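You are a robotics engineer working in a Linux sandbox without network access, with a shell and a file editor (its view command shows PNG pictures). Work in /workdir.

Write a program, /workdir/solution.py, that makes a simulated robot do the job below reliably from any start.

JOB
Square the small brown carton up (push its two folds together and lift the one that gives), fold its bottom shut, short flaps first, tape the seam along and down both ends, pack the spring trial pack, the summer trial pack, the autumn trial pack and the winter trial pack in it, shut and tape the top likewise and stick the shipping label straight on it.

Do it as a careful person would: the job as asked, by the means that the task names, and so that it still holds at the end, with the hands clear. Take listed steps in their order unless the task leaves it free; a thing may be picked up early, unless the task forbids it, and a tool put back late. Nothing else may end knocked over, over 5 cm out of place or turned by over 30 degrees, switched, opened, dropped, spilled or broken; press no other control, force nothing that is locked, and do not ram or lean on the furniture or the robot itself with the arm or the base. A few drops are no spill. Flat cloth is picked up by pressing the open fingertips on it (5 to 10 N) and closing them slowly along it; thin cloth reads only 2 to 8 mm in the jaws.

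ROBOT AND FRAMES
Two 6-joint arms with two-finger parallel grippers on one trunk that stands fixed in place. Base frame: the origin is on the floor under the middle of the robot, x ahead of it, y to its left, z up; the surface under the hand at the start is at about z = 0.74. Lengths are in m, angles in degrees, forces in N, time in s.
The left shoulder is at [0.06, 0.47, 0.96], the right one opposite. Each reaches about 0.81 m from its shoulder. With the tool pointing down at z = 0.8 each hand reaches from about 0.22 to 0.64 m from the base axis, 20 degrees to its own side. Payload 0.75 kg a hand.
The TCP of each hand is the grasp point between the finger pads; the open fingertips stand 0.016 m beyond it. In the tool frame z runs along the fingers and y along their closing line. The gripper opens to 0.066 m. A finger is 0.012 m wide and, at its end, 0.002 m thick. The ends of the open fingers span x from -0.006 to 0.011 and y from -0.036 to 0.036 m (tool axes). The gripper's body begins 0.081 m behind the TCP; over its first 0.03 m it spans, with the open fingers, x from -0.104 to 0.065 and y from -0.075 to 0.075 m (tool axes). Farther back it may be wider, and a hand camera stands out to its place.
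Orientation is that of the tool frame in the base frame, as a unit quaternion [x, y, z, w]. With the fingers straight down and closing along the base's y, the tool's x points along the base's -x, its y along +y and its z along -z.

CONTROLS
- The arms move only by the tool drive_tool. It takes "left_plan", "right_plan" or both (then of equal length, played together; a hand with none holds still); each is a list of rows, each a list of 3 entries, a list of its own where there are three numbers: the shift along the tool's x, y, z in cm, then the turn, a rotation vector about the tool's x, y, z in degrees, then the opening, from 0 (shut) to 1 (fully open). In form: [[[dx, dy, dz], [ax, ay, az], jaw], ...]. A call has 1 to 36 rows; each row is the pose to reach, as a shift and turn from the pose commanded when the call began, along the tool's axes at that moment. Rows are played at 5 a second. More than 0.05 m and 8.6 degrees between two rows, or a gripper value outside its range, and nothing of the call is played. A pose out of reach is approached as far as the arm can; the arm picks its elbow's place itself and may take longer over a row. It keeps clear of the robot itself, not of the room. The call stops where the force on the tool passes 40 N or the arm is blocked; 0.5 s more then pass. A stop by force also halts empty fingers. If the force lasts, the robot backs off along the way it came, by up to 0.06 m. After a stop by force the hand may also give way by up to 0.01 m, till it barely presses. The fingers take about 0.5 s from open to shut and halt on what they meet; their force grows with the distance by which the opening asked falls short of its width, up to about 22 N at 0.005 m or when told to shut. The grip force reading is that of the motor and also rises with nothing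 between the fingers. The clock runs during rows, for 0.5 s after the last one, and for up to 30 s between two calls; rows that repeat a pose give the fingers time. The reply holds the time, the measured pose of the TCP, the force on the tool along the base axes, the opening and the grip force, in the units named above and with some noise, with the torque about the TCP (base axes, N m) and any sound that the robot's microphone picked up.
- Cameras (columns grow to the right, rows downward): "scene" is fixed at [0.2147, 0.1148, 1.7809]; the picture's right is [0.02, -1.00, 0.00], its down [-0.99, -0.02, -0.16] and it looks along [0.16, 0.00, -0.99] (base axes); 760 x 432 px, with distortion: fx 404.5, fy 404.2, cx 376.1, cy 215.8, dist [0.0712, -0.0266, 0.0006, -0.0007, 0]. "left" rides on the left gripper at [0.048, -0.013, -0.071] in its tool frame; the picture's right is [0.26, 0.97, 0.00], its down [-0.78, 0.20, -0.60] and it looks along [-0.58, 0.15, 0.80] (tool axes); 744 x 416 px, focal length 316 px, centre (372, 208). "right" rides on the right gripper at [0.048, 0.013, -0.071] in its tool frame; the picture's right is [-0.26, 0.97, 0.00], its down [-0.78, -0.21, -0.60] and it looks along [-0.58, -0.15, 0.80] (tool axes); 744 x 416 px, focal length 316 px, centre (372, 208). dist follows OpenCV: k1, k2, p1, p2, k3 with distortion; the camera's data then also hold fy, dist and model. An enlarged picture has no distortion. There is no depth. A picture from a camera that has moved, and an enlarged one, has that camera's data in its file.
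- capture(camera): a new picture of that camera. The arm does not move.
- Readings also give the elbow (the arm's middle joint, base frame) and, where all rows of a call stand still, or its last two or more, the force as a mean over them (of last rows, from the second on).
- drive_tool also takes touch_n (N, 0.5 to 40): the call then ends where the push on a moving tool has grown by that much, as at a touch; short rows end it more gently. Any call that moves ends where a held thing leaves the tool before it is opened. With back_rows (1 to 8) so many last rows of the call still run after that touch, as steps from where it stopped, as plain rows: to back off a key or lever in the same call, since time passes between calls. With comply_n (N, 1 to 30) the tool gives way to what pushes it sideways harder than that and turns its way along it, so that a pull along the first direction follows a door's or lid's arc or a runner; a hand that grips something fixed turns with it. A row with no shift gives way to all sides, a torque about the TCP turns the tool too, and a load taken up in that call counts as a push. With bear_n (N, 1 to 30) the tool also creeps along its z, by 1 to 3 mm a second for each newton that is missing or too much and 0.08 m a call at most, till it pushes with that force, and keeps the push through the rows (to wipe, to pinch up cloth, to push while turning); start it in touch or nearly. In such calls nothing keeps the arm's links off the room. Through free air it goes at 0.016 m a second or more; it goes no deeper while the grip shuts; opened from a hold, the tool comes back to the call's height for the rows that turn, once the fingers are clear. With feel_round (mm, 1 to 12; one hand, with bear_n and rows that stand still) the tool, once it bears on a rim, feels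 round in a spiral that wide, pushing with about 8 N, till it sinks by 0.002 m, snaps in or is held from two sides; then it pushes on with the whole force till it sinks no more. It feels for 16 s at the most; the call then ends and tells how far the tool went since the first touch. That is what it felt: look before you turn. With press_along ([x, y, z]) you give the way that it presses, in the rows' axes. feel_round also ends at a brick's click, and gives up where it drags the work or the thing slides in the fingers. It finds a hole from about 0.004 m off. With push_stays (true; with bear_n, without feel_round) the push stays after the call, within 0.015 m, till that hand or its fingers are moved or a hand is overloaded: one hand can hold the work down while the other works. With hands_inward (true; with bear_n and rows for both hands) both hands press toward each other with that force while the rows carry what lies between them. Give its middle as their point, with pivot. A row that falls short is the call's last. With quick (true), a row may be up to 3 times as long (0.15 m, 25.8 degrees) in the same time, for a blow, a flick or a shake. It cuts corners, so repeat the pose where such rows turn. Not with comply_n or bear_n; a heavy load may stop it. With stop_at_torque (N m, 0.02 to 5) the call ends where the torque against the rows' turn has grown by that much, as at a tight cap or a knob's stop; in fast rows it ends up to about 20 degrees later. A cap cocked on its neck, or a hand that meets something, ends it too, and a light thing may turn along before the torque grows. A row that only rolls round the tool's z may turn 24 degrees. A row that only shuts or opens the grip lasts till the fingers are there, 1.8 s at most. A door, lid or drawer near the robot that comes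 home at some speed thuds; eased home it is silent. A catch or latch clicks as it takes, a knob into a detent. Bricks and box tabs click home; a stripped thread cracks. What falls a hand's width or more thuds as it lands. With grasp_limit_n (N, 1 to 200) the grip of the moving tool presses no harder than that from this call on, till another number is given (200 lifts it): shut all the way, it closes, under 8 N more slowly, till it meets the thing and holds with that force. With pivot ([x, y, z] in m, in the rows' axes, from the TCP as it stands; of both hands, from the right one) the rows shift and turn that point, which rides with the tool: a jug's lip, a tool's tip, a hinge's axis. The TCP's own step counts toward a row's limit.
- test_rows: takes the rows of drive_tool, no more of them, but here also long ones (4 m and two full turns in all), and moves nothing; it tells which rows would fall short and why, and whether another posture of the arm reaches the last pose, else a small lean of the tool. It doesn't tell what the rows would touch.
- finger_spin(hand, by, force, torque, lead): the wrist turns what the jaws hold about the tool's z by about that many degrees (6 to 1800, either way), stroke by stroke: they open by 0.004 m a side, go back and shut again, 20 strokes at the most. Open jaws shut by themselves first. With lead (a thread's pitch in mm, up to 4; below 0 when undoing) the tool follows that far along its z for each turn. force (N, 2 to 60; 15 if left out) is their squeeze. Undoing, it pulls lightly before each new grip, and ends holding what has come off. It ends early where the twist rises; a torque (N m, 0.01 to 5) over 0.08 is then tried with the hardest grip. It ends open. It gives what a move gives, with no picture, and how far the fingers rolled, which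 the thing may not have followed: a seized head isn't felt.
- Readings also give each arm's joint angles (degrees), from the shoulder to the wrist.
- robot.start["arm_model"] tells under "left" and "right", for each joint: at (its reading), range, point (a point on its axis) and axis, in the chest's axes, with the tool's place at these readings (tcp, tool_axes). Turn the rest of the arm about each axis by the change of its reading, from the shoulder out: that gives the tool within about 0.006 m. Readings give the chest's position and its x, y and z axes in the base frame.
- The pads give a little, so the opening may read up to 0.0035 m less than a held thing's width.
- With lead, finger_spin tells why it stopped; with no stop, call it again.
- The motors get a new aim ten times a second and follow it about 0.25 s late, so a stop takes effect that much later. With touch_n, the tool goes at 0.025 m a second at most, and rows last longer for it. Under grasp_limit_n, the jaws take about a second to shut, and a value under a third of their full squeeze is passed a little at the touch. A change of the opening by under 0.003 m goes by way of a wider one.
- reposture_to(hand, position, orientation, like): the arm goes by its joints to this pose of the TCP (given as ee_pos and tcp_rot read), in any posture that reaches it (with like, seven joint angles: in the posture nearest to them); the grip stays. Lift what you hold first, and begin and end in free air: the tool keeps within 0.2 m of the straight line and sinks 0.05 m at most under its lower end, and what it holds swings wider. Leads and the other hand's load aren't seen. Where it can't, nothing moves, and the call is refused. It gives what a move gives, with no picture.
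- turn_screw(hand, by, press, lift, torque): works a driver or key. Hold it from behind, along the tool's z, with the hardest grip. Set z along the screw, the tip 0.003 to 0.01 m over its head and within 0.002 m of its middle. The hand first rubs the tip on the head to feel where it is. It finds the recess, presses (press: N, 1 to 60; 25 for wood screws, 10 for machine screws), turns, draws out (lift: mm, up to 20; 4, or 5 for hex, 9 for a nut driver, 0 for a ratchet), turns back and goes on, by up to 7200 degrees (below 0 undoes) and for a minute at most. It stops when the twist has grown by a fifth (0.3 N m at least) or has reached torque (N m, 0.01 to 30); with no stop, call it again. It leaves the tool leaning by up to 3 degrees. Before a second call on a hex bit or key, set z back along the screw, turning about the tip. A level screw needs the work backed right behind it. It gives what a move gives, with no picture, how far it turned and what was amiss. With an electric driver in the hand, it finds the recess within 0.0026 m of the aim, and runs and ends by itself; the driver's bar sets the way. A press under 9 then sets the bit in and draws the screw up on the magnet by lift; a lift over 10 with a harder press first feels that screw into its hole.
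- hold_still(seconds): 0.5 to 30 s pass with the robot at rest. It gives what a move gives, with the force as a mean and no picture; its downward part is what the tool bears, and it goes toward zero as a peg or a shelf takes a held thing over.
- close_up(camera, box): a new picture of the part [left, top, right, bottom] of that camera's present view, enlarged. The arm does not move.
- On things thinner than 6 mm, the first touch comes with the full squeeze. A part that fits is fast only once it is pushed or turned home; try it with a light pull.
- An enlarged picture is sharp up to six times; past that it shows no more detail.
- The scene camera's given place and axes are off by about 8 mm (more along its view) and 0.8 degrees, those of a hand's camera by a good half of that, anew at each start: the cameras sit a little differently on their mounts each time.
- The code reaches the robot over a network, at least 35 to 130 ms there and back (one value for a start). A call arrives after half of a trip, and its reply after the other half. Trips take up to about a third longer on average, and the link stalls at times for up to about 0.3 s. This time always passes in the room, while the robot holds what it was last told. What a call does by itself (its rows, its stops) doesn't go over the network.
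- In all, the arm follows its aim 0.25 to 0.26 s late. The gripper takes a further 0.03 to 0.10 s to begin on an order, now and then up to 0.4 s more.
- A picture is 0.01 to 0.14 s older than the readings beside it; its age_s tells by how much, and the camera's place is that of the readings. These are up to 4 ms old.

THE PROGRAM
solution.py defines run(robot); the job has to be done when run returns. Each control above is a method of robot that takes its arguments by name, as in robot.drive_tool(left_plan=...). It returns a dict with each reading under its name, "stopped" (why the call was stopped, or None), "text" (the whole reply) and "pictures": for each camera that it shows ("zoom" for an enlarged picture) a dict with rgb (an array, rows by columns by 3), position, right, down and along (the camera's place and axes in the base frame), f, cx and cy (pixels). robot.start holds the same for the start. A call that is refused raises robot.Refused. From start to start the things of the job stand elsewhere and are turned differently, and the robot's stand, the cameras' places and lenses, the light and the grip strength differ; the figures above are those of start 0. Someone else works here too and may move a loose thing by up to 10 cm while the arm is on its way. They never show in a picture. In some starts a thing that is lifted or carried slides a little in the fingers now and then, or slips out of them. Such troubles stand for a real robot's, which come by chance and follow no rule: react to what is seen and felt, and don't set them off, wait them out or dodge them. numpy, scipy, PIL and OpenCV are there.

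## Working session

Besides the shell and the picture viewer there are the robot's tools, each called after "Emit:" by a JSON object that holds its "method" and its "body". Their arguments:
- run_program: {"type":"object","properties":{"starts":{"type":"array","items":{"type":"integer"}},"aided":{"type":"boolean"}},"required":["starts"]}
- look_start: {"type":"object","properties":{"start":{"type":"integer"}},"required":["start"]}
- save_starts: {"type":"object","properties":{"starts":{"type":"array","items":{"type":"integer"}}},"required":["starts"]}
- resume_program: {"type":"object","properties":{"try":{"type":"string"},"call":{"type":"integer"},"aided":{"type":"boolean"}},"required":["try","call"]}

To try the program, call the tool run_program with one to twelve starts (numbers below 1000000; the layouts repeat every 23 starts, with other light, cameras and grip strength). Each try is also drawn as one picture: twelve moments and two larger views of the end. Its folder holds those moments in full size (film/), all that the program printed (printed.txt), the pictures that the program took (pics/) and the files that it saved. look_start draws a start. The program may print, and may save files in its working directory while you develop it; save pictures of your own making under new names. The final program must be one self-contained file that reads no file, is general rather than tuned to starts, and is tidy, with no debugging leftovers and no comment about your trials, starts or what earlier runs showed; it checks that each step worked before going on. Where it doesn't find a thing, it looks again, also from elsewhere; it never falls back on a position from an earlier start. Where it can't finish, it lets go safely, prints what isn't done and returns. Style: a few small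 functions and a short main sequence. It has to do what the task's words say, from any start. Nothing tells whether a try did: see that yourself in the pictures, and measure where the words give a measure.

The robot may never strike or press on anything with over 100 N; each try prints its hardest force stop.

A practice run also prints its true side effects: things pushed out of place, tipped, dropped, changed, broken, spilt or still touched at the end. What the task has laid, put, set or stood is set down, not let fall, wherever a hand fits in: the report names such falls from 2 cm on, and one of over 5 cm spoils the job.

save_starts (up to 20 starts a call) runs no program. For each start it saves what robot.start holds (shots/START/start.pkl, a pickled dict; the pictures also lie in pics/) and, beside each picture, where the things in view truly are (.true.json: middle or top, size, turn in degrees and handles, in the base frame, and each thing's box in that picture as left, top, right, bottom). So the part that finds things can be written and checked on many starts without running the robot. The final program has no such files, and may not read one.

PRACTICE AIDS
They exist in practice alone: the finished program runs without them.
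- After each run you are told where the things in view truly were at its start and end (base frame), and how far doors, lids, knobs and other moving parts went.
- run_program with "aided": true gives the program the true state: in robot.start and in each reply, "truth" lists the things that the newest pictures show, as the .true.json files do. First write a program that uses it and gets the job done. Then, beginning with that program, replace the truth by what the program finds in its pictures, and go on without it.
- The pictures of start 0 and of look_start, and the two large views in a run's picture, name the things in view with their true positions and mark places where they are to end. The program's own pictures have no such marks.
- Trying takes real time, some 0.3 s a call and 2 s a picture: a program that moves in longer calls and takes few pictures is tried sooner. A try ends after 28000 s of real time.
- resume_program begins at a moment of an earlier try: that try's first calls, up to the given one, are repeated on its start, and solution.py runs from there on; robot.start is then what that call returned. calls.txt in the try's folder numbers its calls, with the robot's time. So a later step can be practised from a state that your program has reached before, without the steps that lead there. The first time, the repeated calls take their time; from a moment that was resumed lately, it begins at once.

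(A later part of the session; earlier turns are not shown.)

View /workdir/tmp/a.png

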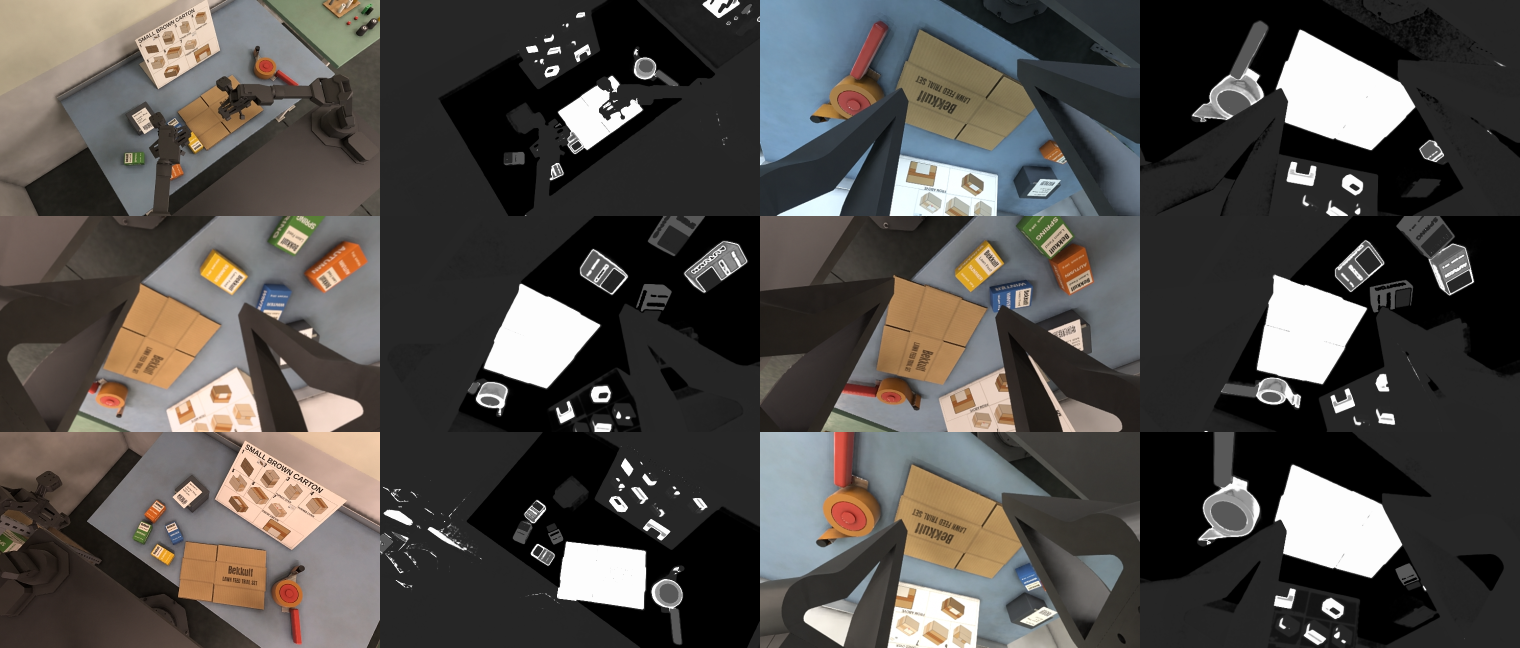

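```bash
cd /workdir; wc -l src/*.py; cat src/job.py
```

```text
    61 src/aided.py
   205 src/core.py
   124 src/dev.py
    78 src/dev0.py
   510 src/eye.py
   924 src/job.py
    12 src/main.py
   141 src/rig.py
    18 src/things.py
  2073 total


# ------------------------------------------------------------ shared moves

OPENING = (0.405, -0.06, -93, 0.13)    # x, y, heading and least distance from the table's edge: for the flat carton,
FOLDING = (0.34, 0.005, -86, 0.07)     # for work on its flaps, for packing
PACKING = (0.335, 0.04, -86, 0.065)
TAPING = (0.38, -0.13, -44, 0.11)      # and along its seam


def site(eye, x, y, yaw, room):
    return place(max(x, eye.edge + room), y, yaw)


def inward(side):
    """Heading, in the carton's frame, from a hand's own end of the carton to its middle."""
    return 90 + 90 * mirror(side)


def both(rig, pose, *ways, **options):
    """Move both hands alike; pose(side, *way) gives a hand's pose and opening for each of the ways."""
    rig.move(**{s: [pose(s, *way) for way in ways] for s in SIDES}, **options)


def feel(rig, side, way, force=6):
    """Move until something is touched; False if nothing is."""
    return not rig.go(side, shift(way) @ rig.aim[side], step=0.004, touch_n=force)


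def bear(rig, force, tries=7, **ways):
    """Push on with one or both hands, each along its own way, until they read this force; returns what was added to the aims."""
    start = dict(rig.aim)
    for _ in range(tries):
        missing = {s: min(10, force + rig.force(s) @ way) for s, way in ways.items()}
        missing = {s: m for s, m in missing.items() if not -5 < m < 2.5}
        if not missing:
            break
        rig.move(**{s: pushing(rig, s, rig.aim[s], 0.7 * m * ways[s]) for s, m in missing.items()}, step=0.006)
    return {s: shift(rig.aim[s][:3, 3] - start[s][:3, 3]) for s in ways}


def pushing(rig, side, T, force):
    """Where to aim for a hand that is held at T to exert this force."""
    return shift(give(side, rig.angles(side), force)) @ T


def settle(rig, side, T, tolerance=0.002):
    """Bring the measured pose to T by aiming off; returns that offset, which also holds for poses nearby."""
    for _ in range(4):
        error = T[:3, 3] - rig.pose(side)[:3, 3]
        twisted = rotvec(T @ inv(rig.pose(side)))
        if np.linalg.norm(error) < tolerance and np.linalg.norm(twisted) < 2.5:
            break
        A = twist([0, 0, 0, *(0.7 * twisted)]) @ rig.aim[side]
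        A[:3, 3] = rig.aim[side][:3, 3] + 0.9 * error
        rig.go(side, A)
    return rig.aim[side] @ inv(T)


def park(rig, *sides):
    rig.fly(**{s: rig.rest[s] for s in sides or SIDES}, jaw=1.0)


def drawn_up(side, T, height, reach=0.48):
    """The pose T lifted, and drawn in to within this reach of the shoulder."""
    away = (T[:3, 3] - shoulder(side)) * [1, 1, 0]
    return shift(height * Z - unit(away) * max(0, np.linalg.norm(away) - reach)) @ T


def set_down(rig):
    """Lower what is carried until the hand sinks no further; one touch alone may be the joints' friction."""
    side, rig.load = rig.load[0], None
    for _ in range(5):
        height = rig.pose(side)[2, 3]
        feel(rig, side, (TABLE - height) * Z, 8)
        if height - rig.pose(side)[2, 3] < 0.006:
            return


def let_go(rig):
    """Set down what is carried, ease the fingers open, draw both hands back and park them."""
    if rig.load:
        set_down(rig)
    back = {s: rig.pose(s) @ shift(0, 0, -0.05) for s in SIDES}
    for ways in ({s: (rig.pose(s), min(1.0, rig.width(s) / JAW + 0.25)) for s in SIDES}, back,
                 {s: lifted(T, max(0.0, 1.03 - T[2, 3])) for s, T in back.items()}):
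        try:
            rig.move(**ways, step=0.012)
        except Stopped:
            continue
    for s in SIDES:
        rig.repose(s, rig.rest[s], posture(s, rig.rest[s]))
    park(rig)


def persist(rig, eye, step, *arguments, tries=4):
    """Do a step; where it goes wrong, let go and start it afresh from what is then seen."""
    while True:
        try:
            return step(rig, eye, *arguments)
        except (Failed, rig.robot.Refused) as trouble:
            print("%s: %s" % (step.__name__.replace("_", " "), trouble))
            let_go(rig)
            tries -= 0.5 if isinstance(trouble, Slipped) else 1
            if tries <= 0:
                raise


def approach(rig, find, T, above, jaw=1.0):
    """Bring both hands to above(side, T) and look again, following the thing if it has been moved."""
    for _ in range(4):
        rig.fly(**{s: above(s, T) for s in SIDES}, jaw=jaw)
        T, before = find(), T
        if close(T, before, 0.015, 6):
            return T
    raise Failed("the carton does not stay where it was seen")


def get_bearings(rig, eye):
    eye.choose_rest()
    park(rig)
    eye.calibrate(eye.show("left") + eye.show("right"))
    eye.find_edge()
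    for s in SIDES:
        eye.trim_wrist(s)


# ------------------------------------------------------------------- packs

def outline(P, size, n=5):
    """Points all over the footprint of a thing."""
    grid = np.linspace(-0.5, 0.5, n)
    return apply(P, [[a * size[0], b * size[1], 0] for a in grid for b in grid])


def gap(P, size, points):
    """Least distance from the points to a block that stands at P."""
    p = apply(inv(P), points) - [0, 0, size[2] / 2]
    return np.linalg.norm(np.maximum(np.abs(p) - np.array(size) / 2, 0), axis=1).min()


def strain(T, others=()):
    """How hard a pose is for the left arm: zero in the middle of its range and well clear of other things."""
    q, hand = posture("left", T), apply(T, np.vstack([BODY, PRONGS]))
    room = min([hand[:len(BODY), 2].min() - TABLE] + [gap(P, size, hand) for P, size in others])
    if margin(q) < 2 or room < 0.004:
        return np.inf
    return max(0, 45 - q[2]) + max(0, 25 - margin(q)) + max(0, 20 - q[4]) + 0.03 * abs(q[5]) + max(0, 30 - 1500 * room)


def easiest(P, grips, others=()):
    """Of grips (cost, pose in the pack's frame), the pose that suits the arm best, and what it costs in all."""
    best = None, np.inf
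    for cost, grip in sorted(grips, key=lambda g: g[0]):
        if cost < best[1]:
            cost += max(strain(P @ grip, others), strain(lifted(P @ grip @ shift(0, 0, -0.075), 0.05)))
            best = (grip, cost) if cost < best[1] else best
    return best


def any_grips(size):
    return [(0.4 * abs(lean) + 1.5 * abs(tilt) + 300 * abs(off),
             turn(Z, way) @ shift(off, 0, size[2] - 0.004) @ turn(X, tilt) @ turn(Y, 180 - lean))
            for way in (90, -90) for lean in range(-49, 50, 7) for tilt in (0, -6, 6, -11, 11, -16, 16) for off in (0, -0.022, 0.022)]


def packing_grips(size):
    """Upright and off the pack's middle, so that the gripper's body fits between the carton's short flaps."""
    return [(0, turn(Z, way) @ shift(0.022, 0, size[2]) @ turn(Y, 180)) for way in (90, -90)]


def pull_free(rig, P, size, others):
    """Press on a pack that the fingers cannot get at, and slide it to where they can."""
    def cost(way):
        Q = shift(way) @ P
        return easiest(Q, packing_grips(size), others)[1] + 1000 * (gap(Q, size, points) < 0.003) + 200 * np.linalg.norm(way)

    points, away = np.vstack([outline(Q, s, 9) for Q, s in others]), P[:3, 3] - shoulder("left")
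    way = min([far * np.array([cosd(a), sind(a), 0]) for far in (0.06, 0.045, 0.03) for a in (180, 150, 210, 120, 240, 90, 270)], key=cost)
    T = finger(apply(P, size[2] * Z), heading(away), np.interp(np.linalg.norm(away), [0.6, 0.72], [18, 35])); log("   pull", way)
    rig.fly(lifted(T, 0.1), jaw=0.0)
    rig.go("left", lifted(T, 0.04), lifted(T, 0.004), step=0.015)
    bear(rig, 11, left=-Z)
    rig.go("left", pushing(rig, "left", shift(way) @ rig.aim["left"], 5 * unit(way)), None, step=0.006)
    rig.go("left", lifted(rig.pose("left"), 0.03), lifted(rig.pose("left"), 0.12), step=0.015)
    park(rig, "left")


def take_pack(rig, eye, name, grips, others):
    """Lift a pack with the left hand; returns its size and the grip."""
    def over(back):
        return P @ grip @ shift(0, 0, -back)

    for _ in range(5):
        P, size = eye.pack(name)
        grip, cost = easiest(P, grips(size), others)
        if cost > 55:
            pull_free(rig, P, size, others)
            continue
        rig.fly(lifted(over(0.075), 0.05), jaw=1.0)
        rig.go("left", over(0.075))
        if eye.pack_stays(name, P, size):
            break
        rig.go("left", lifted(rig.aim["left"], 0.05))
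        park(rig, "left")
    else:
        raise Failed("the fingers do not get at the %s pack" % name)
    for size in (size, size[::-1]):                       # its width tells whether it lies flat or on its side
        settle(rig, "left", over(0.04))
        if feel(rig, "left", 0.04 * over(0)[:3, 2], 14):
            raise Failed("a finger has come down on the %s pack" % name)
        rig.go("left", 0.0)
        if abs(rig.width("left") - size[0]) < 0.0065:
            rig.load = "left", "the %s pack" % name
            rig.go("left", lifted(over(0), 0.03), lifted(over(0.06), 0.07), step=0.015)
            return size, grip
        if abs(rig.width("left") - size[2]) > 0.0065:
            break
        grip = lifted(grip, size[0] - size[2])
        rig.go("left", 1.0)
    raise Failed("the %s pack is not between the fingers" % name)


def free_spot(eye, others, later, size, grip):
    """A place on the left of the table with room for the fingers, from where the pack can be packed."""
    points = np.vstack([outline(P, s) for P, s in others])

    def room(P):
        x, y, _ = outline(P, size, 2).T
        return min(gap(P, size + [0.035, 0, 0], points), x.min() - eye.edge, 0.485 - y.max(), y.min() - 0.185)

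    def worth(P):
        return 2000 * min(room(P), 0.025) - strain(P @ grip, others) - easiest(P, packing_grips(size), later)[1]

    spots = [place(x, y, yaw) for x in np.arange(0.27, 0.6, 0.02) for y in np.arange(0.22, 0.46, 0.02) for yaw in range(-180, 180, 30)]
    return max(sorted(spots, key=room)[-300:], key=worth)


def open_carton(B):
    """The room that the open carton takes."""
    return place(*numbers(B)), np.array([LENGTH + 0.03, WIDTH + 0.03, UPRIGHT + FLAP + 0.01])


def set_aside(rig, eye, name):
    """Move a pack that lies where the carton needs room, or that cannot be packed from where it lies."""
    (P, size), others = eye.pack(name), eye.obstacles(name)
    later = others + [open_carton(site(eye, *PACKING))]
    if outline(P, size, 2)[:, 1].min() > 0.18 and easiest(P, packing_grips(size), later)[1] < 45:
        return
    size, grip = take_pack(rig, eye, name, any_grips, others)
    grip = tool(grip[:3, 3], grip[:3, 2] * [0, 1, 1], y=X * np.sign(grip[0, 1]))
    T = free_spot(eye, others, later, size, grip) @ grip
    rig.fly(lifted(T, 0.12))
    rig.go("left", lifted(T, 0.02), step=0.02)
    settle(rig, "left", lifted(T, 0.02), 0.004)
    feel(rig, "left", -0.03 * Z)
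    rig.load = None
    rig.go("left", 1.0)
    rig.go("left", lifted(rig.aim["left"], 0.1), step=0.025)
    park(rig, "left")


def spread_flap(rig, eye):
    """Bend the far long flap outward, while the other hand holds the near one, so that the gripper fits in."""
    def at(side, B, out, z):
        return B @ finger([0, -mirror(side) * (HINGE[1] + out), z], inward(side), 25 if side == "right" else 38, 180)

    def pull(angle, force):
        far = at("left", B, JAW / 2 + 0.055 * sind(angle), 0.055 * cosd(angle))
        rig.move(pushing(rig, "left", far, force * B[:3, :3] @ [0, cosd(angle), -sind(angle)]),
                 pushing(rig, "right", at("right", B, JAW / 2, 0.028), -force * B[:3, 1]), step=0.008)
        far, near = (apply(inv(B) @ rig.pose(s), TIP * Z) for s in SIDES)
        return heading([far[2], far[1] - near[1] - JAW - WIDTH])

    B, (_, far) = eye.box(OPEN)
    if far < -12:
        return
    B, angle = approach(rig, lambda: eye.box(OPEN)[0], B, lambda s, B: at(s, B, 0, 0.14)), 0
    rig.move([at("left", B, 0, 0.09), at("left", B, 0, 0.055)], [at("right", B, 0, 0.09), at("right", B, 0, 0.028)], step=0.015)
    for force in (4, 5, 6, 7.5, 9, 11):
        angle = pull(np.clip(angle + 24, 15, 52), force); log("   pull", force, round(angle), rig.force("left").round(), rig.force("right").round())
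        if angle > 46:
            break
    rig.move([at("left", B, *w) for w in ((0.055, 0.048), (0.025, 0.055), (0.025, 0.12))],
             [at("right", B, *w) for w in ((0.028, 0.028), (0, 0.03), (0, 0.12))], step=0.012)
    park(rig)
    if eye.box(OPEN)[1][1] > -10:
        raise Failed("the long flap has not stayed open")


def put_in(rig, eye, name):
    """Set a pack on the lower of the two piles at the carton's ends."""
    piles = {end: sum(height for e, height in eye.packed.values() if e == end) for end in (1, -1)}
    end, B = min(piles, key=piles.get), eye.box(OPEN)[0]
    size, _ = take_pack(rig, eye, name, packing_grips, eye.obstacles(name) + [open_carton(B)])
    low, eye.packed[name] = 0.004 - HEIGHT + piles[end] + size[2], (end, size[2])

    def at(u, z):
        v, lean = np.interp(z, [-0.047, 0.013], [0.002, 0.014]), np.interp(z, [0.06, 0.14], [0, 14])
        return B @ shift(0, v, z) @ turn([0.5, -1, 0], lean) @ turn(Z, 90 + 90 * end) @ shift(0.022 - u, 0, 0) @ turn(Y, 180)

    rig.go("left", drawn_up("left", rig.aim["left"], 0.09), step=0.025)
    rig.fly(at(0.035, 0.15))
    off = settle(rig, "left", at(0.035, 0.135), 0.003)
    rig.go("left", off @ at(0.035, low + 0.09), off @ at(0.035, low + 0.055), step=0.018)
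    rig.go("left", off @ at(0.058, low + 0.048), off @ at(0.058, low + 0.02), off @ at(0.058, low), None, step=0.01)
    rig.load = None
    rig.go("left", 1.0)
    rig.go("left", off @ at(0.056, low + 0.03), off @ at(0.04, low + 0.06), off @ at(0.04, 0.14), step=0.02)
    park(rig, "left")


def pack(rig, eye, name):
    if name in eye.packed and eye.in_carton(name):
        return
    eye.packed.pop(name, None)
    put_in(rig, eye, name)
    if not eye.in_carton(name):
        raise Failed("the %s pack is not in the carton" % name)


# --------------------------------------------------- squaring the carton up

def drag_flat(rig, eye):
    """Press on the flat carton with both hands and slide it to where it is opened."""
    goal = site(eye, *OPENING)
    for _ in range(5):
        C = eye.tube(changed=True)[0]
        if close(C, goal, 0.02, 6):
            return C
        by = wrap(heading(goal[:3, 0]) - heading(C[:3, 0]))
        by = np.clip(1.1 * by + np.clip(by, -4, 4), -56, 56)                  # the soft arms fall short

        def at(side, C, t, z):
            a, b = apply(C, [0.075, 0, 0.012]), apply(goal, [0.075, 0, 0.012])
            toward, span = 90 * mirror(side) + by * (t - 0.5), np.interp(np.linalg.norm(a - shoulder(side)), [0.75, 0.83], [0.1, 0.16])
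            p = a + t * (b - a) + [-span * cosd(toward), -span * sind(toward), z]
            return finger(p, 50 * mirror(side), np.interp(np.linalg.norm(p - shoulder(side)), [0.62, 0.73], [25, 47]))
< truncated lines 350-627 >
..., 34), right(B, 0.074, -0.005, 0.16, 18), right(B, 0.08, 0.012, 0.4, 18)]


def fold_long_flaps(rig, eye, B, far, unroll):
    """Roll both long flaps down by their ends, so that their creases give."""
    def grips(side, *angles):
        return [edge_grip(side, B, a) for a in angles]

    rig.go("left", edge_grip("left", B, far, 0.145, 0.8), step=0.015)
    rig.go("left", edge_grip("left", B, far, jaw=0.8), 0.0, step=0.012)
    if not 0.001 < rig.width("left") < 0.012:
        raise Failed("the far long flap is not between the fingers")
    rig.go("left", *grips("left", *np.linspace(far, 42, 5)[1:]), step=0.008, angle=6)
    rig.move(grips("left", 50, 55), unroll + [edge_grip("right", B, 18, 0.088, 0.55), 0.0], step=0.012); eye.note("out")
    rig.move(grips("left", 55, 55, 55, 65, 75, 88), grips("right", 20, 35, 50, 62, 74, 88), step=0.008, angle=6); eye.note("near")
    both(rig, edge_grip, (B, 65), (B, 42), (B, 40, 0.085, 0.35), (B, 40, 0.145, 0.35), step=0.012)
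    rig.move(**{s: (lifted(edge_grip(s, B, 20, 0.15)[0], 0.05), 1.0) for s in SIDES})
    park(rig)


def fold_flaps(rig, eye):
    """Fold the flaps that are on top, the short ones first; the long ones spring back halfway and hold them."""
    bring(rig, eye, OPEN, FOLDING, 0.05, 14)
    B, (_, far) = eye.box(OPEN)
    B, unroll = fold_short_flaps(rig, eye, B, 0.0 if upright(B) else 0.006)
    fold_long_flaps(rig, eye, B, far, unroll)
    if min(eye.box(FOLDED)[1]) < 26:
        raise Failed("the flaps have not stayed folded")


# -------------------------------------------------------------------- tape

def gun_grip(G):
    """The pose and posture that take the gun's handle, turned a little where that keeps the wrist off its limits."""
    options = []
    for by in range(-20, 21, 4):
        T = turn(Z, by, apply(G, HANDLE)) @ G @ holding(42)
        for near in ([0, 0, 90, 50, -30, 130], [0, 0, 90, 130, 30, 50]):
            q = [np.array(near, float)]
            for h in (0, 0.04, 0.08, 0.12):
                q.append(joints("right", lifted(T, h), q[-1]) if q[-1] is not None else None)
            if q[-1] is not None and q[1][3] > 0 and q[1][5] > -10:
                options.append((min(20, *[min(margin(p), abs(p[4])) for p in q[1:]]) - 0.4 * abs(by), T, q[3]))
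    if not options:
        raise Failed("the tape gun is out of reach")
    return max(options, key=lambda o: o[0])[1:]


def holding(droop):
    """The tool's pose in the gun's frame."""
    return tool(HANDLE, [sind(droop), 0, -cosd(droop)], x=X)


def take_gun(rig, eye):
    """Lift the tape gun by its handle."""
    for _ in range(4):
        G = eye.gun()
        T, q = gun_grip(G)
        rig.repose("right", lifted(T, 0.08), q)
        if eye.gun_stays(G):
            break
        rig.repose("right", rig.rest["right"], posture("right", rig.rest["right"]))
    else:
        raise Failed("the tape gun does not stay where it was seen")
    behind = shift(-0.016 * G[:3, 0]) @ T                 # clear of the roll
    off = settle(rig, "right", lifted(behind, 0.05))
    rig.go("right", (off @ lifted(behind, 0.012), 0.85), off @ lifted(T, 0.002), step=0.012)
    settle(rig, "right", T)
    rig.go("right", 0.0); eye.note("grasp")
    if not 0.017 < rig.width("right") < 0.027:
        raise Failed("the tape gun's handle is not between the fingers")
    rig.load, high = ("right", "the tape gun"), drawn_up("right", T, 0.2, 0.4)
    eye.gun_place = eye.gun_place or (T, high, follow("right", between(T, high, 0.02, 7), rig.angles("right"))[1])
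    rig.go("right", lifted(T, 0.06), step=0.01)
    rig.go("right", high, step=0.02)


def return_gun(rig, eye):
    T, high, q = eye.gun_place
    rig.glide(right=(high, q), rate=6)
    rig.go("right", lifted(T, 0.08), lifted(T, 0.04), step=0.02)
    rig.load = eye.gun_place = None
    rig.go("right", lifted(T, -0.003), None, step=0.006)
    rig.go("right", 1.0)
    rig.go("right", lifted(T, 0.12), step=0.015)
    rig.repose("right", rig.rest["right"], posture("right", rig.rest["right"]))


class Roller:
    """The tape gun in the right hand, steered by its roller in the carton's frame."""

    def __init__(self, rig, B):
        self.rig, self.B = rig, B
        self.held = self.usual = inv(holding(45)) @ shift(0.004, 0, 0)
        self.sag, self.off = np.array([0, 0, 0.012]), np.zeros(3)         # how far to aim off: in free air, and on the carton
        self.force = 12.0                                                 # to aim for on the top

    def pose(self, p, pitch):
        """The tool's pose that has the roller at p and the gun pitched forward by so many degrees."""
        return self.B @ shift(p) @ turn(Y, pitch) @ tool([0, 0, 0], -Y, x=-Z) @ shift(-ROLLER) @ inv(self.held)

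    def now(self):
        return apply(inv(self.B) @ self.rig.pose("right") @ self.held, ROLLER)

    def to(self, u, z, pitch, tries=0, step=0.012):
        """Go through free air to a place in the seam's plane, correcting for the arm's sag."""
        for k in range(tries + 1):
            self.rig.go("right", self.pose(self.sag + [u, 0, z], pitch), step=step, angle=6); self.note()
            error = [u, 0, z] - self.now()
            if np.abs(error).max() > 0.05:
                raise Failed("the tape gun is caught")
            if np.abs(error).max() < 0.004 or k == tries:
                break
            self.sag = np.clip(self.sag + 0.7 * error, -0.025, 0.03)
        self.off = self.sag.copy()

    def line_up(self, eye):
        """Hover over the seam's right end until the roller is seen to be in line with it."""
        for _ in range(3):
            self.to(0.1, 0.03, -10, 1, 0.016)
            T = self.rig.pose("right")
            G, swing = eye.held_gun(T @ self.usual, self.B)
            self.held = inv(T) @ G @ turn(Y, min(-2, 6 - swing), ROLLER)          # the arm sags, and its reach is limited
            if abs(self.now()[1]) < 0.006:
                return

    def press(self, p, pitch, normal, force):
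        """Roll to the point p on a face of the carton, pressing on that face."""
        rig, q = self.rig, self.rig.angles("right")
        swing = unit(np.cross(Y, apply(inv(self.B) @ self.pose([0, 0, 0], pitch), [0, 0, 0])))
        swing = swing * (swing @ normal)                  # the gun gives way in the fingers, about them
        T = self.pose(p + self.off - 0.002 * force * swing, pitch)
        bent = yielding("right", q, -force * self.B[:3, :3] @ normal, apply(self.held, ROLLER))
        rig.go("right", biased("right", T, bent, q), step=0.008, angle=6)
        error = p - self.now()
        if normal @ Z:                                    # the top's height tells how far the gun stands out of the hand
            self.held = self.held @ shift(-np.clip(0.5 * error[2], -0.003, 0.003) * X)
            self.force = np.clip(force + 0.4 * (11 - GUN_WEIGHT - rig.force("right")[2]), 10, 22)
        else:
            error -= 0.85 * max(0, error @ normal) * swing / (swing @ normal)
        self.off += 0.6 * (error - (error @ normal) * normal); self.note(p, error)

    def tape(self, normal, pitch, start, end):
        """Roll along the top or an end wall, from one place on it to another; returns how often the tape is heard to unroll."""
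        force, heard = 12.0, 0
        for t in np.linspace(start, end, 2 + int(abs(end - start) / (0.011 if normal @ Z else 0.0075))):
            if normal @ Z:
                self.press(np.array([t, 0.003, 0.0135]), pitch, normal, self.force)
            else:
                self.press(0.125 * normal + t * Z, pitch, normal, force)
                force = np.clip(force + 0.5 * (10 - self.rig.force("right") @ self.B[:3, :3] @ normal), 12, 17)
            heard += len(re.findall(r"\brip\b", self.rig.last["text"]))
        return heard

    def leave(self):
        """Draw the gun off the carton, to beyond its right end."""
        u, _, z = self.now()
        self.to(u + 0.015 * np.sign(u) * (z < 0.02), 0.05, -35 if u < -0.1 else 0, step=0.02)
        if u < 0:
            self.to(0.0, 0.06, -15, step=0.03)
        self.to(max(u, 0.17), 0.045, 0, step=0.03)

    def note(self, *a):
        pass


def hold_shut(rig, eye, B):
    """Press one long flap flat with each hand, then hold both with the left fingers astride the seam."""
    def press(side, B, v, z, jaw=0.0):
        return B @ (finger([0.02, -v, z], 165, 28, 180) if side == "right" else finger([-0.065, v, z], 0, 36)), jaw

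    def fold(side, angle, radius, force):
        T, _ = press(side, B, HINGE[1] - radius * sind(angle) + 0.003 * cosd(angle), radius * cosd(angle) + 0.003 * sind(angle))
        return pushing(rig, side, T, force * B[:3, :3] @ [0, mirror(side) * cosd(angle), -sind(angle)])

    B = approach(rig, lambda: eye.box(FOLDED)[0], B, lambda s, B: press(s, B, 0.05, 0.11)[0], 0.0)
    both(rig, press, (B, 0.05, 0.06))
    both(rig, fold, (38, 0.052, 0), (44, 0.052, 5.5), (58, 0.05, 6.5), (70, 0.046, 7), (82, 0.042, 7), (90, 0.04, 7), step=0.007)
    bear(rig, 17, left=-Z, right=-Z); eye.note("pressed")
    rig.go("left", *[press("left", B, 0.032 - 0.046 * jaw, 0.023, jaw) for jaw in (0, 0.25, 0.5, 0.75, 1)],
           press("left", B, -0.012, -0.002, 1.0), step=0.008)
    bear(rig, 18, left=-Z)
    rig.go("right", press("right", B, 0.036, 0.01), press("right", B, 0.04, 0.09), step=0.015)
    park(rig, "right")
    B = eye.box(SHUT)[0]
    _, v, z = apply(inv(B) @ rig.pose("left"), TIP * Z); log("   astride", round(1000 * v), round(1000 * z))
    if abs(v) > 0.032 or z > 0.021:
        raise Failed("the long flaps are not pressed flat")
    return B


def lay_tape(rig, eye, gun):
    """Roll the tape up the right end wall, along the seam and down the left end wall."""
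    gun.line_up(eye)
    for _ in range(2):
        gun.to(0.16, 0.035, 20, step=0.02)
        gun.to(0.155, -0.02, 42, step=0.02)
        gun.to(0.141, -0.056, 42, 1)
        heard = gun.tape(X, 42, -0.056, -0.002) - upright(gun.B)          # upright, it starts on the bottom's tape
        gun.to(0.137, 0.028, 30)
        gun.line_up(eye)
        if heard > 2:
            break
    gun.to(0.1, 0.028, -10, 1)
    if gun.tape(Z, -10, 0.1, 0.012) < 3:
        raise Failed("the tape does not stick")
    rig.go("left", lifted(rig.aim["left"], 0.07), step=0.008)
    aside = gun.B @ finger([-0.03, 0.052, 0.015], -62, 50)
    rig.go("left", (lifted(aside, 0.025), 0.0))
    settle(rig, "left", aside)
    rig.go("left", lifted(rig.aim["left"], -0.03), step=0.006)
    bear(rig, 18, left=-Z); eye.note("half", gun)
    gun.tape(Z, -10, 0.004, -0.098)
    gun.to(-0.112, 0.028, -30)
    gun.to(-0.143, 0.015, -54)
    gun.to(-0.141, -0.005, -62, 1); eye.note("round", gun)
    gun.tape(-X, -62, -0.005, -0.062); eye.note("down", gun)
    gun.to(-0.15, -0.03, -58)
    gun.to(-0.15, 0.035, -42, step=0.015)


def tape_seam(rig, eye):
    gun = Roller(rig, hold_shut(rig, eye, bring(rig, eye, FOLDED, TAPING, 0.018, 5)))
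    take_gun(rig, eye)
    T = gun.pose([0.175, 0, 0.04], 10)
    rig.glide(right=(T, joints("right", T, EASY)), rate=6)
    try:
        lay_tape(rig, eye, gun)
    finally:
        if rig.load:
            gun.leave()
            return_gun(rig, eye)
    rig.go("left", lifted(rig.pose("left"), 0.08), step=0.012)
    park(rig, "left")
    B = eye.box(SHUT)[0]; log("  tape", ''.join('#' if t else '.' for t in eye.tape_on_top(B)))
    if eye.tape_on_top(B).mean() < 0.9:
        raise Failed("the tape does not cover the seam")
    rig.fly(**{s: B @ finger([0.19 * mirror(s), 0, 0.02], inward(s), 15) for s in SIDES}, jaw=1.0)
    if not all(eye.tape_on_wall(s, B) for s in SIDES):
        raise Failed("the tape does not run down both ends")
    park(rig)


# ------------------------------------------------------------------- label

def take_label(rig, eye):
    """Pinch the end of the label that stands out of the feeder and draw the label off."""
    def pinch(L, x, z=0.0):
        return L @ finger([x - LABEL[0] / 2, 0, z], 0, 70, -90)

    L = eye.label()
    rig.repose("left", pinch(L, -0.1, 0.17), posture("left", pinch(L, -0.1, 0.17), True))
    for _ in range(4):
        rig.fly(pinch(L, -0.05, 0.08), jaw=0.6, flipped=True)
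        L, before = eye.label(), L
        if close(L, before, 0.015, 6):
            break
    rig.go("left", pinch(L, -0.025))
    off = settle(rig, "left", pinch(L, -0.025))
    rig.go("left", off @ pinch(L, 0.018), 0.0, step=0.01); eye.note("pinched")
    rig.go("left", off @ pinch(L, -0.045, 0.015), off @ pinch(L, -0.1, 0.06), off @ pinch(L, -0.11, 0.16), step=0.01)


def put_label(rig, eye, L):
    """Lay the label down at L, hold it with the right hand while the left lets go, and smooth it on."""
    def hold(x, z):
        return L @ finger([0.018 - LABEL[0] / 2 + x, 0, z], 0, 70, -90)

    def rub(x, z, jaw=0.6):
        return L @ finger([x, 0, z], 180, 25, 180), jaw

    take_label(rig, eye)
    rig.fly(hold(0.02, 0.1), flipped=True)
    off = settle(rig, "left", hold(0.02, 0.085)); eye.note("hover")
    rig.go("left", off @ hold(0.02, 0.06), off @ hold(0.006, 0.03), off @ hold(0, 0.008), step=0.006); eye.note("laid")
    rig.fly(right=rub(0.03, 0.08)[0], jaw=0.6)
    rig.go("right", rub(0.03, 0.02))
    rig.go("right", rub(0.03, 0), step=0.006)
    down = bear(rig, 12, right=-Z)["right"][2, 3]; eye.note("held"); log("   down", down)
    rig.go("left", 0.2, off @ hold(-0.04, 0.006), step=0.005); eye.note("out")
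    rig.go("left", (off @ hold(-0.045, 0.008), 0.0), off @ hold(-0.045, -0.004), step=0.008)
    bear(rig, 16, left=-Z); eye.note("alone")
    rig.go("right", rub(0.03, 0.02))
    for jaw in (0.6, 0.25, 0.95):
        rig.go("right", rub(-0.052, 0.02, jaw), rub(-0.052, down, jaw), rub(0.062, down, jaw), rub(0.062, 0.02, jaw), step=0.01); eye.note("rubbed")
    rig.move(hold(-0.06, 0.16), rub(0.05, 0.08))
    rig.repose("left", rig.rest["left"], posture("left", rig.rest["left"]))
    park(rig); eye.note("end")


def stick_label(rig, eye):
    L = eye.box(SHUT)[0] @ shift(0, 0.026, BOARD / 2)
    if eye.label_on(L) is None:
        put_label(rig, eye, L)
    B = eye.box(SHUT)[0]
    L = eye.label_on(B @ shift(0, 0.026, BOARD / 2))
    if L is None:
        raise Failed("the label is not on the carton")
    print("The label lies %.1f degrees off the carton's length." % abs(heading((inv(B) @ L)[:3, 0])))


# --------------------------------------------------------------------- job

STEPS = ([("getting the bearings", get_bearings)] + [("making room", set_aside, name) for name in PACKS]
         + [("squaring the carton up", square_up), ("standing it on end", stand_on_end),
            ("folding the bottom", fold_flaps), ("taping the bottom", tape_seam),
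            ("turning it over", turn_over), ("opening the top", spread_flap)]
         + [("packing the %s pack" % name, pack, name) for name in PACKS]
         + [("folding the top", fold_flaps), ("taping the top", tape_seam), ("sticking the label on", stick_label)])
```

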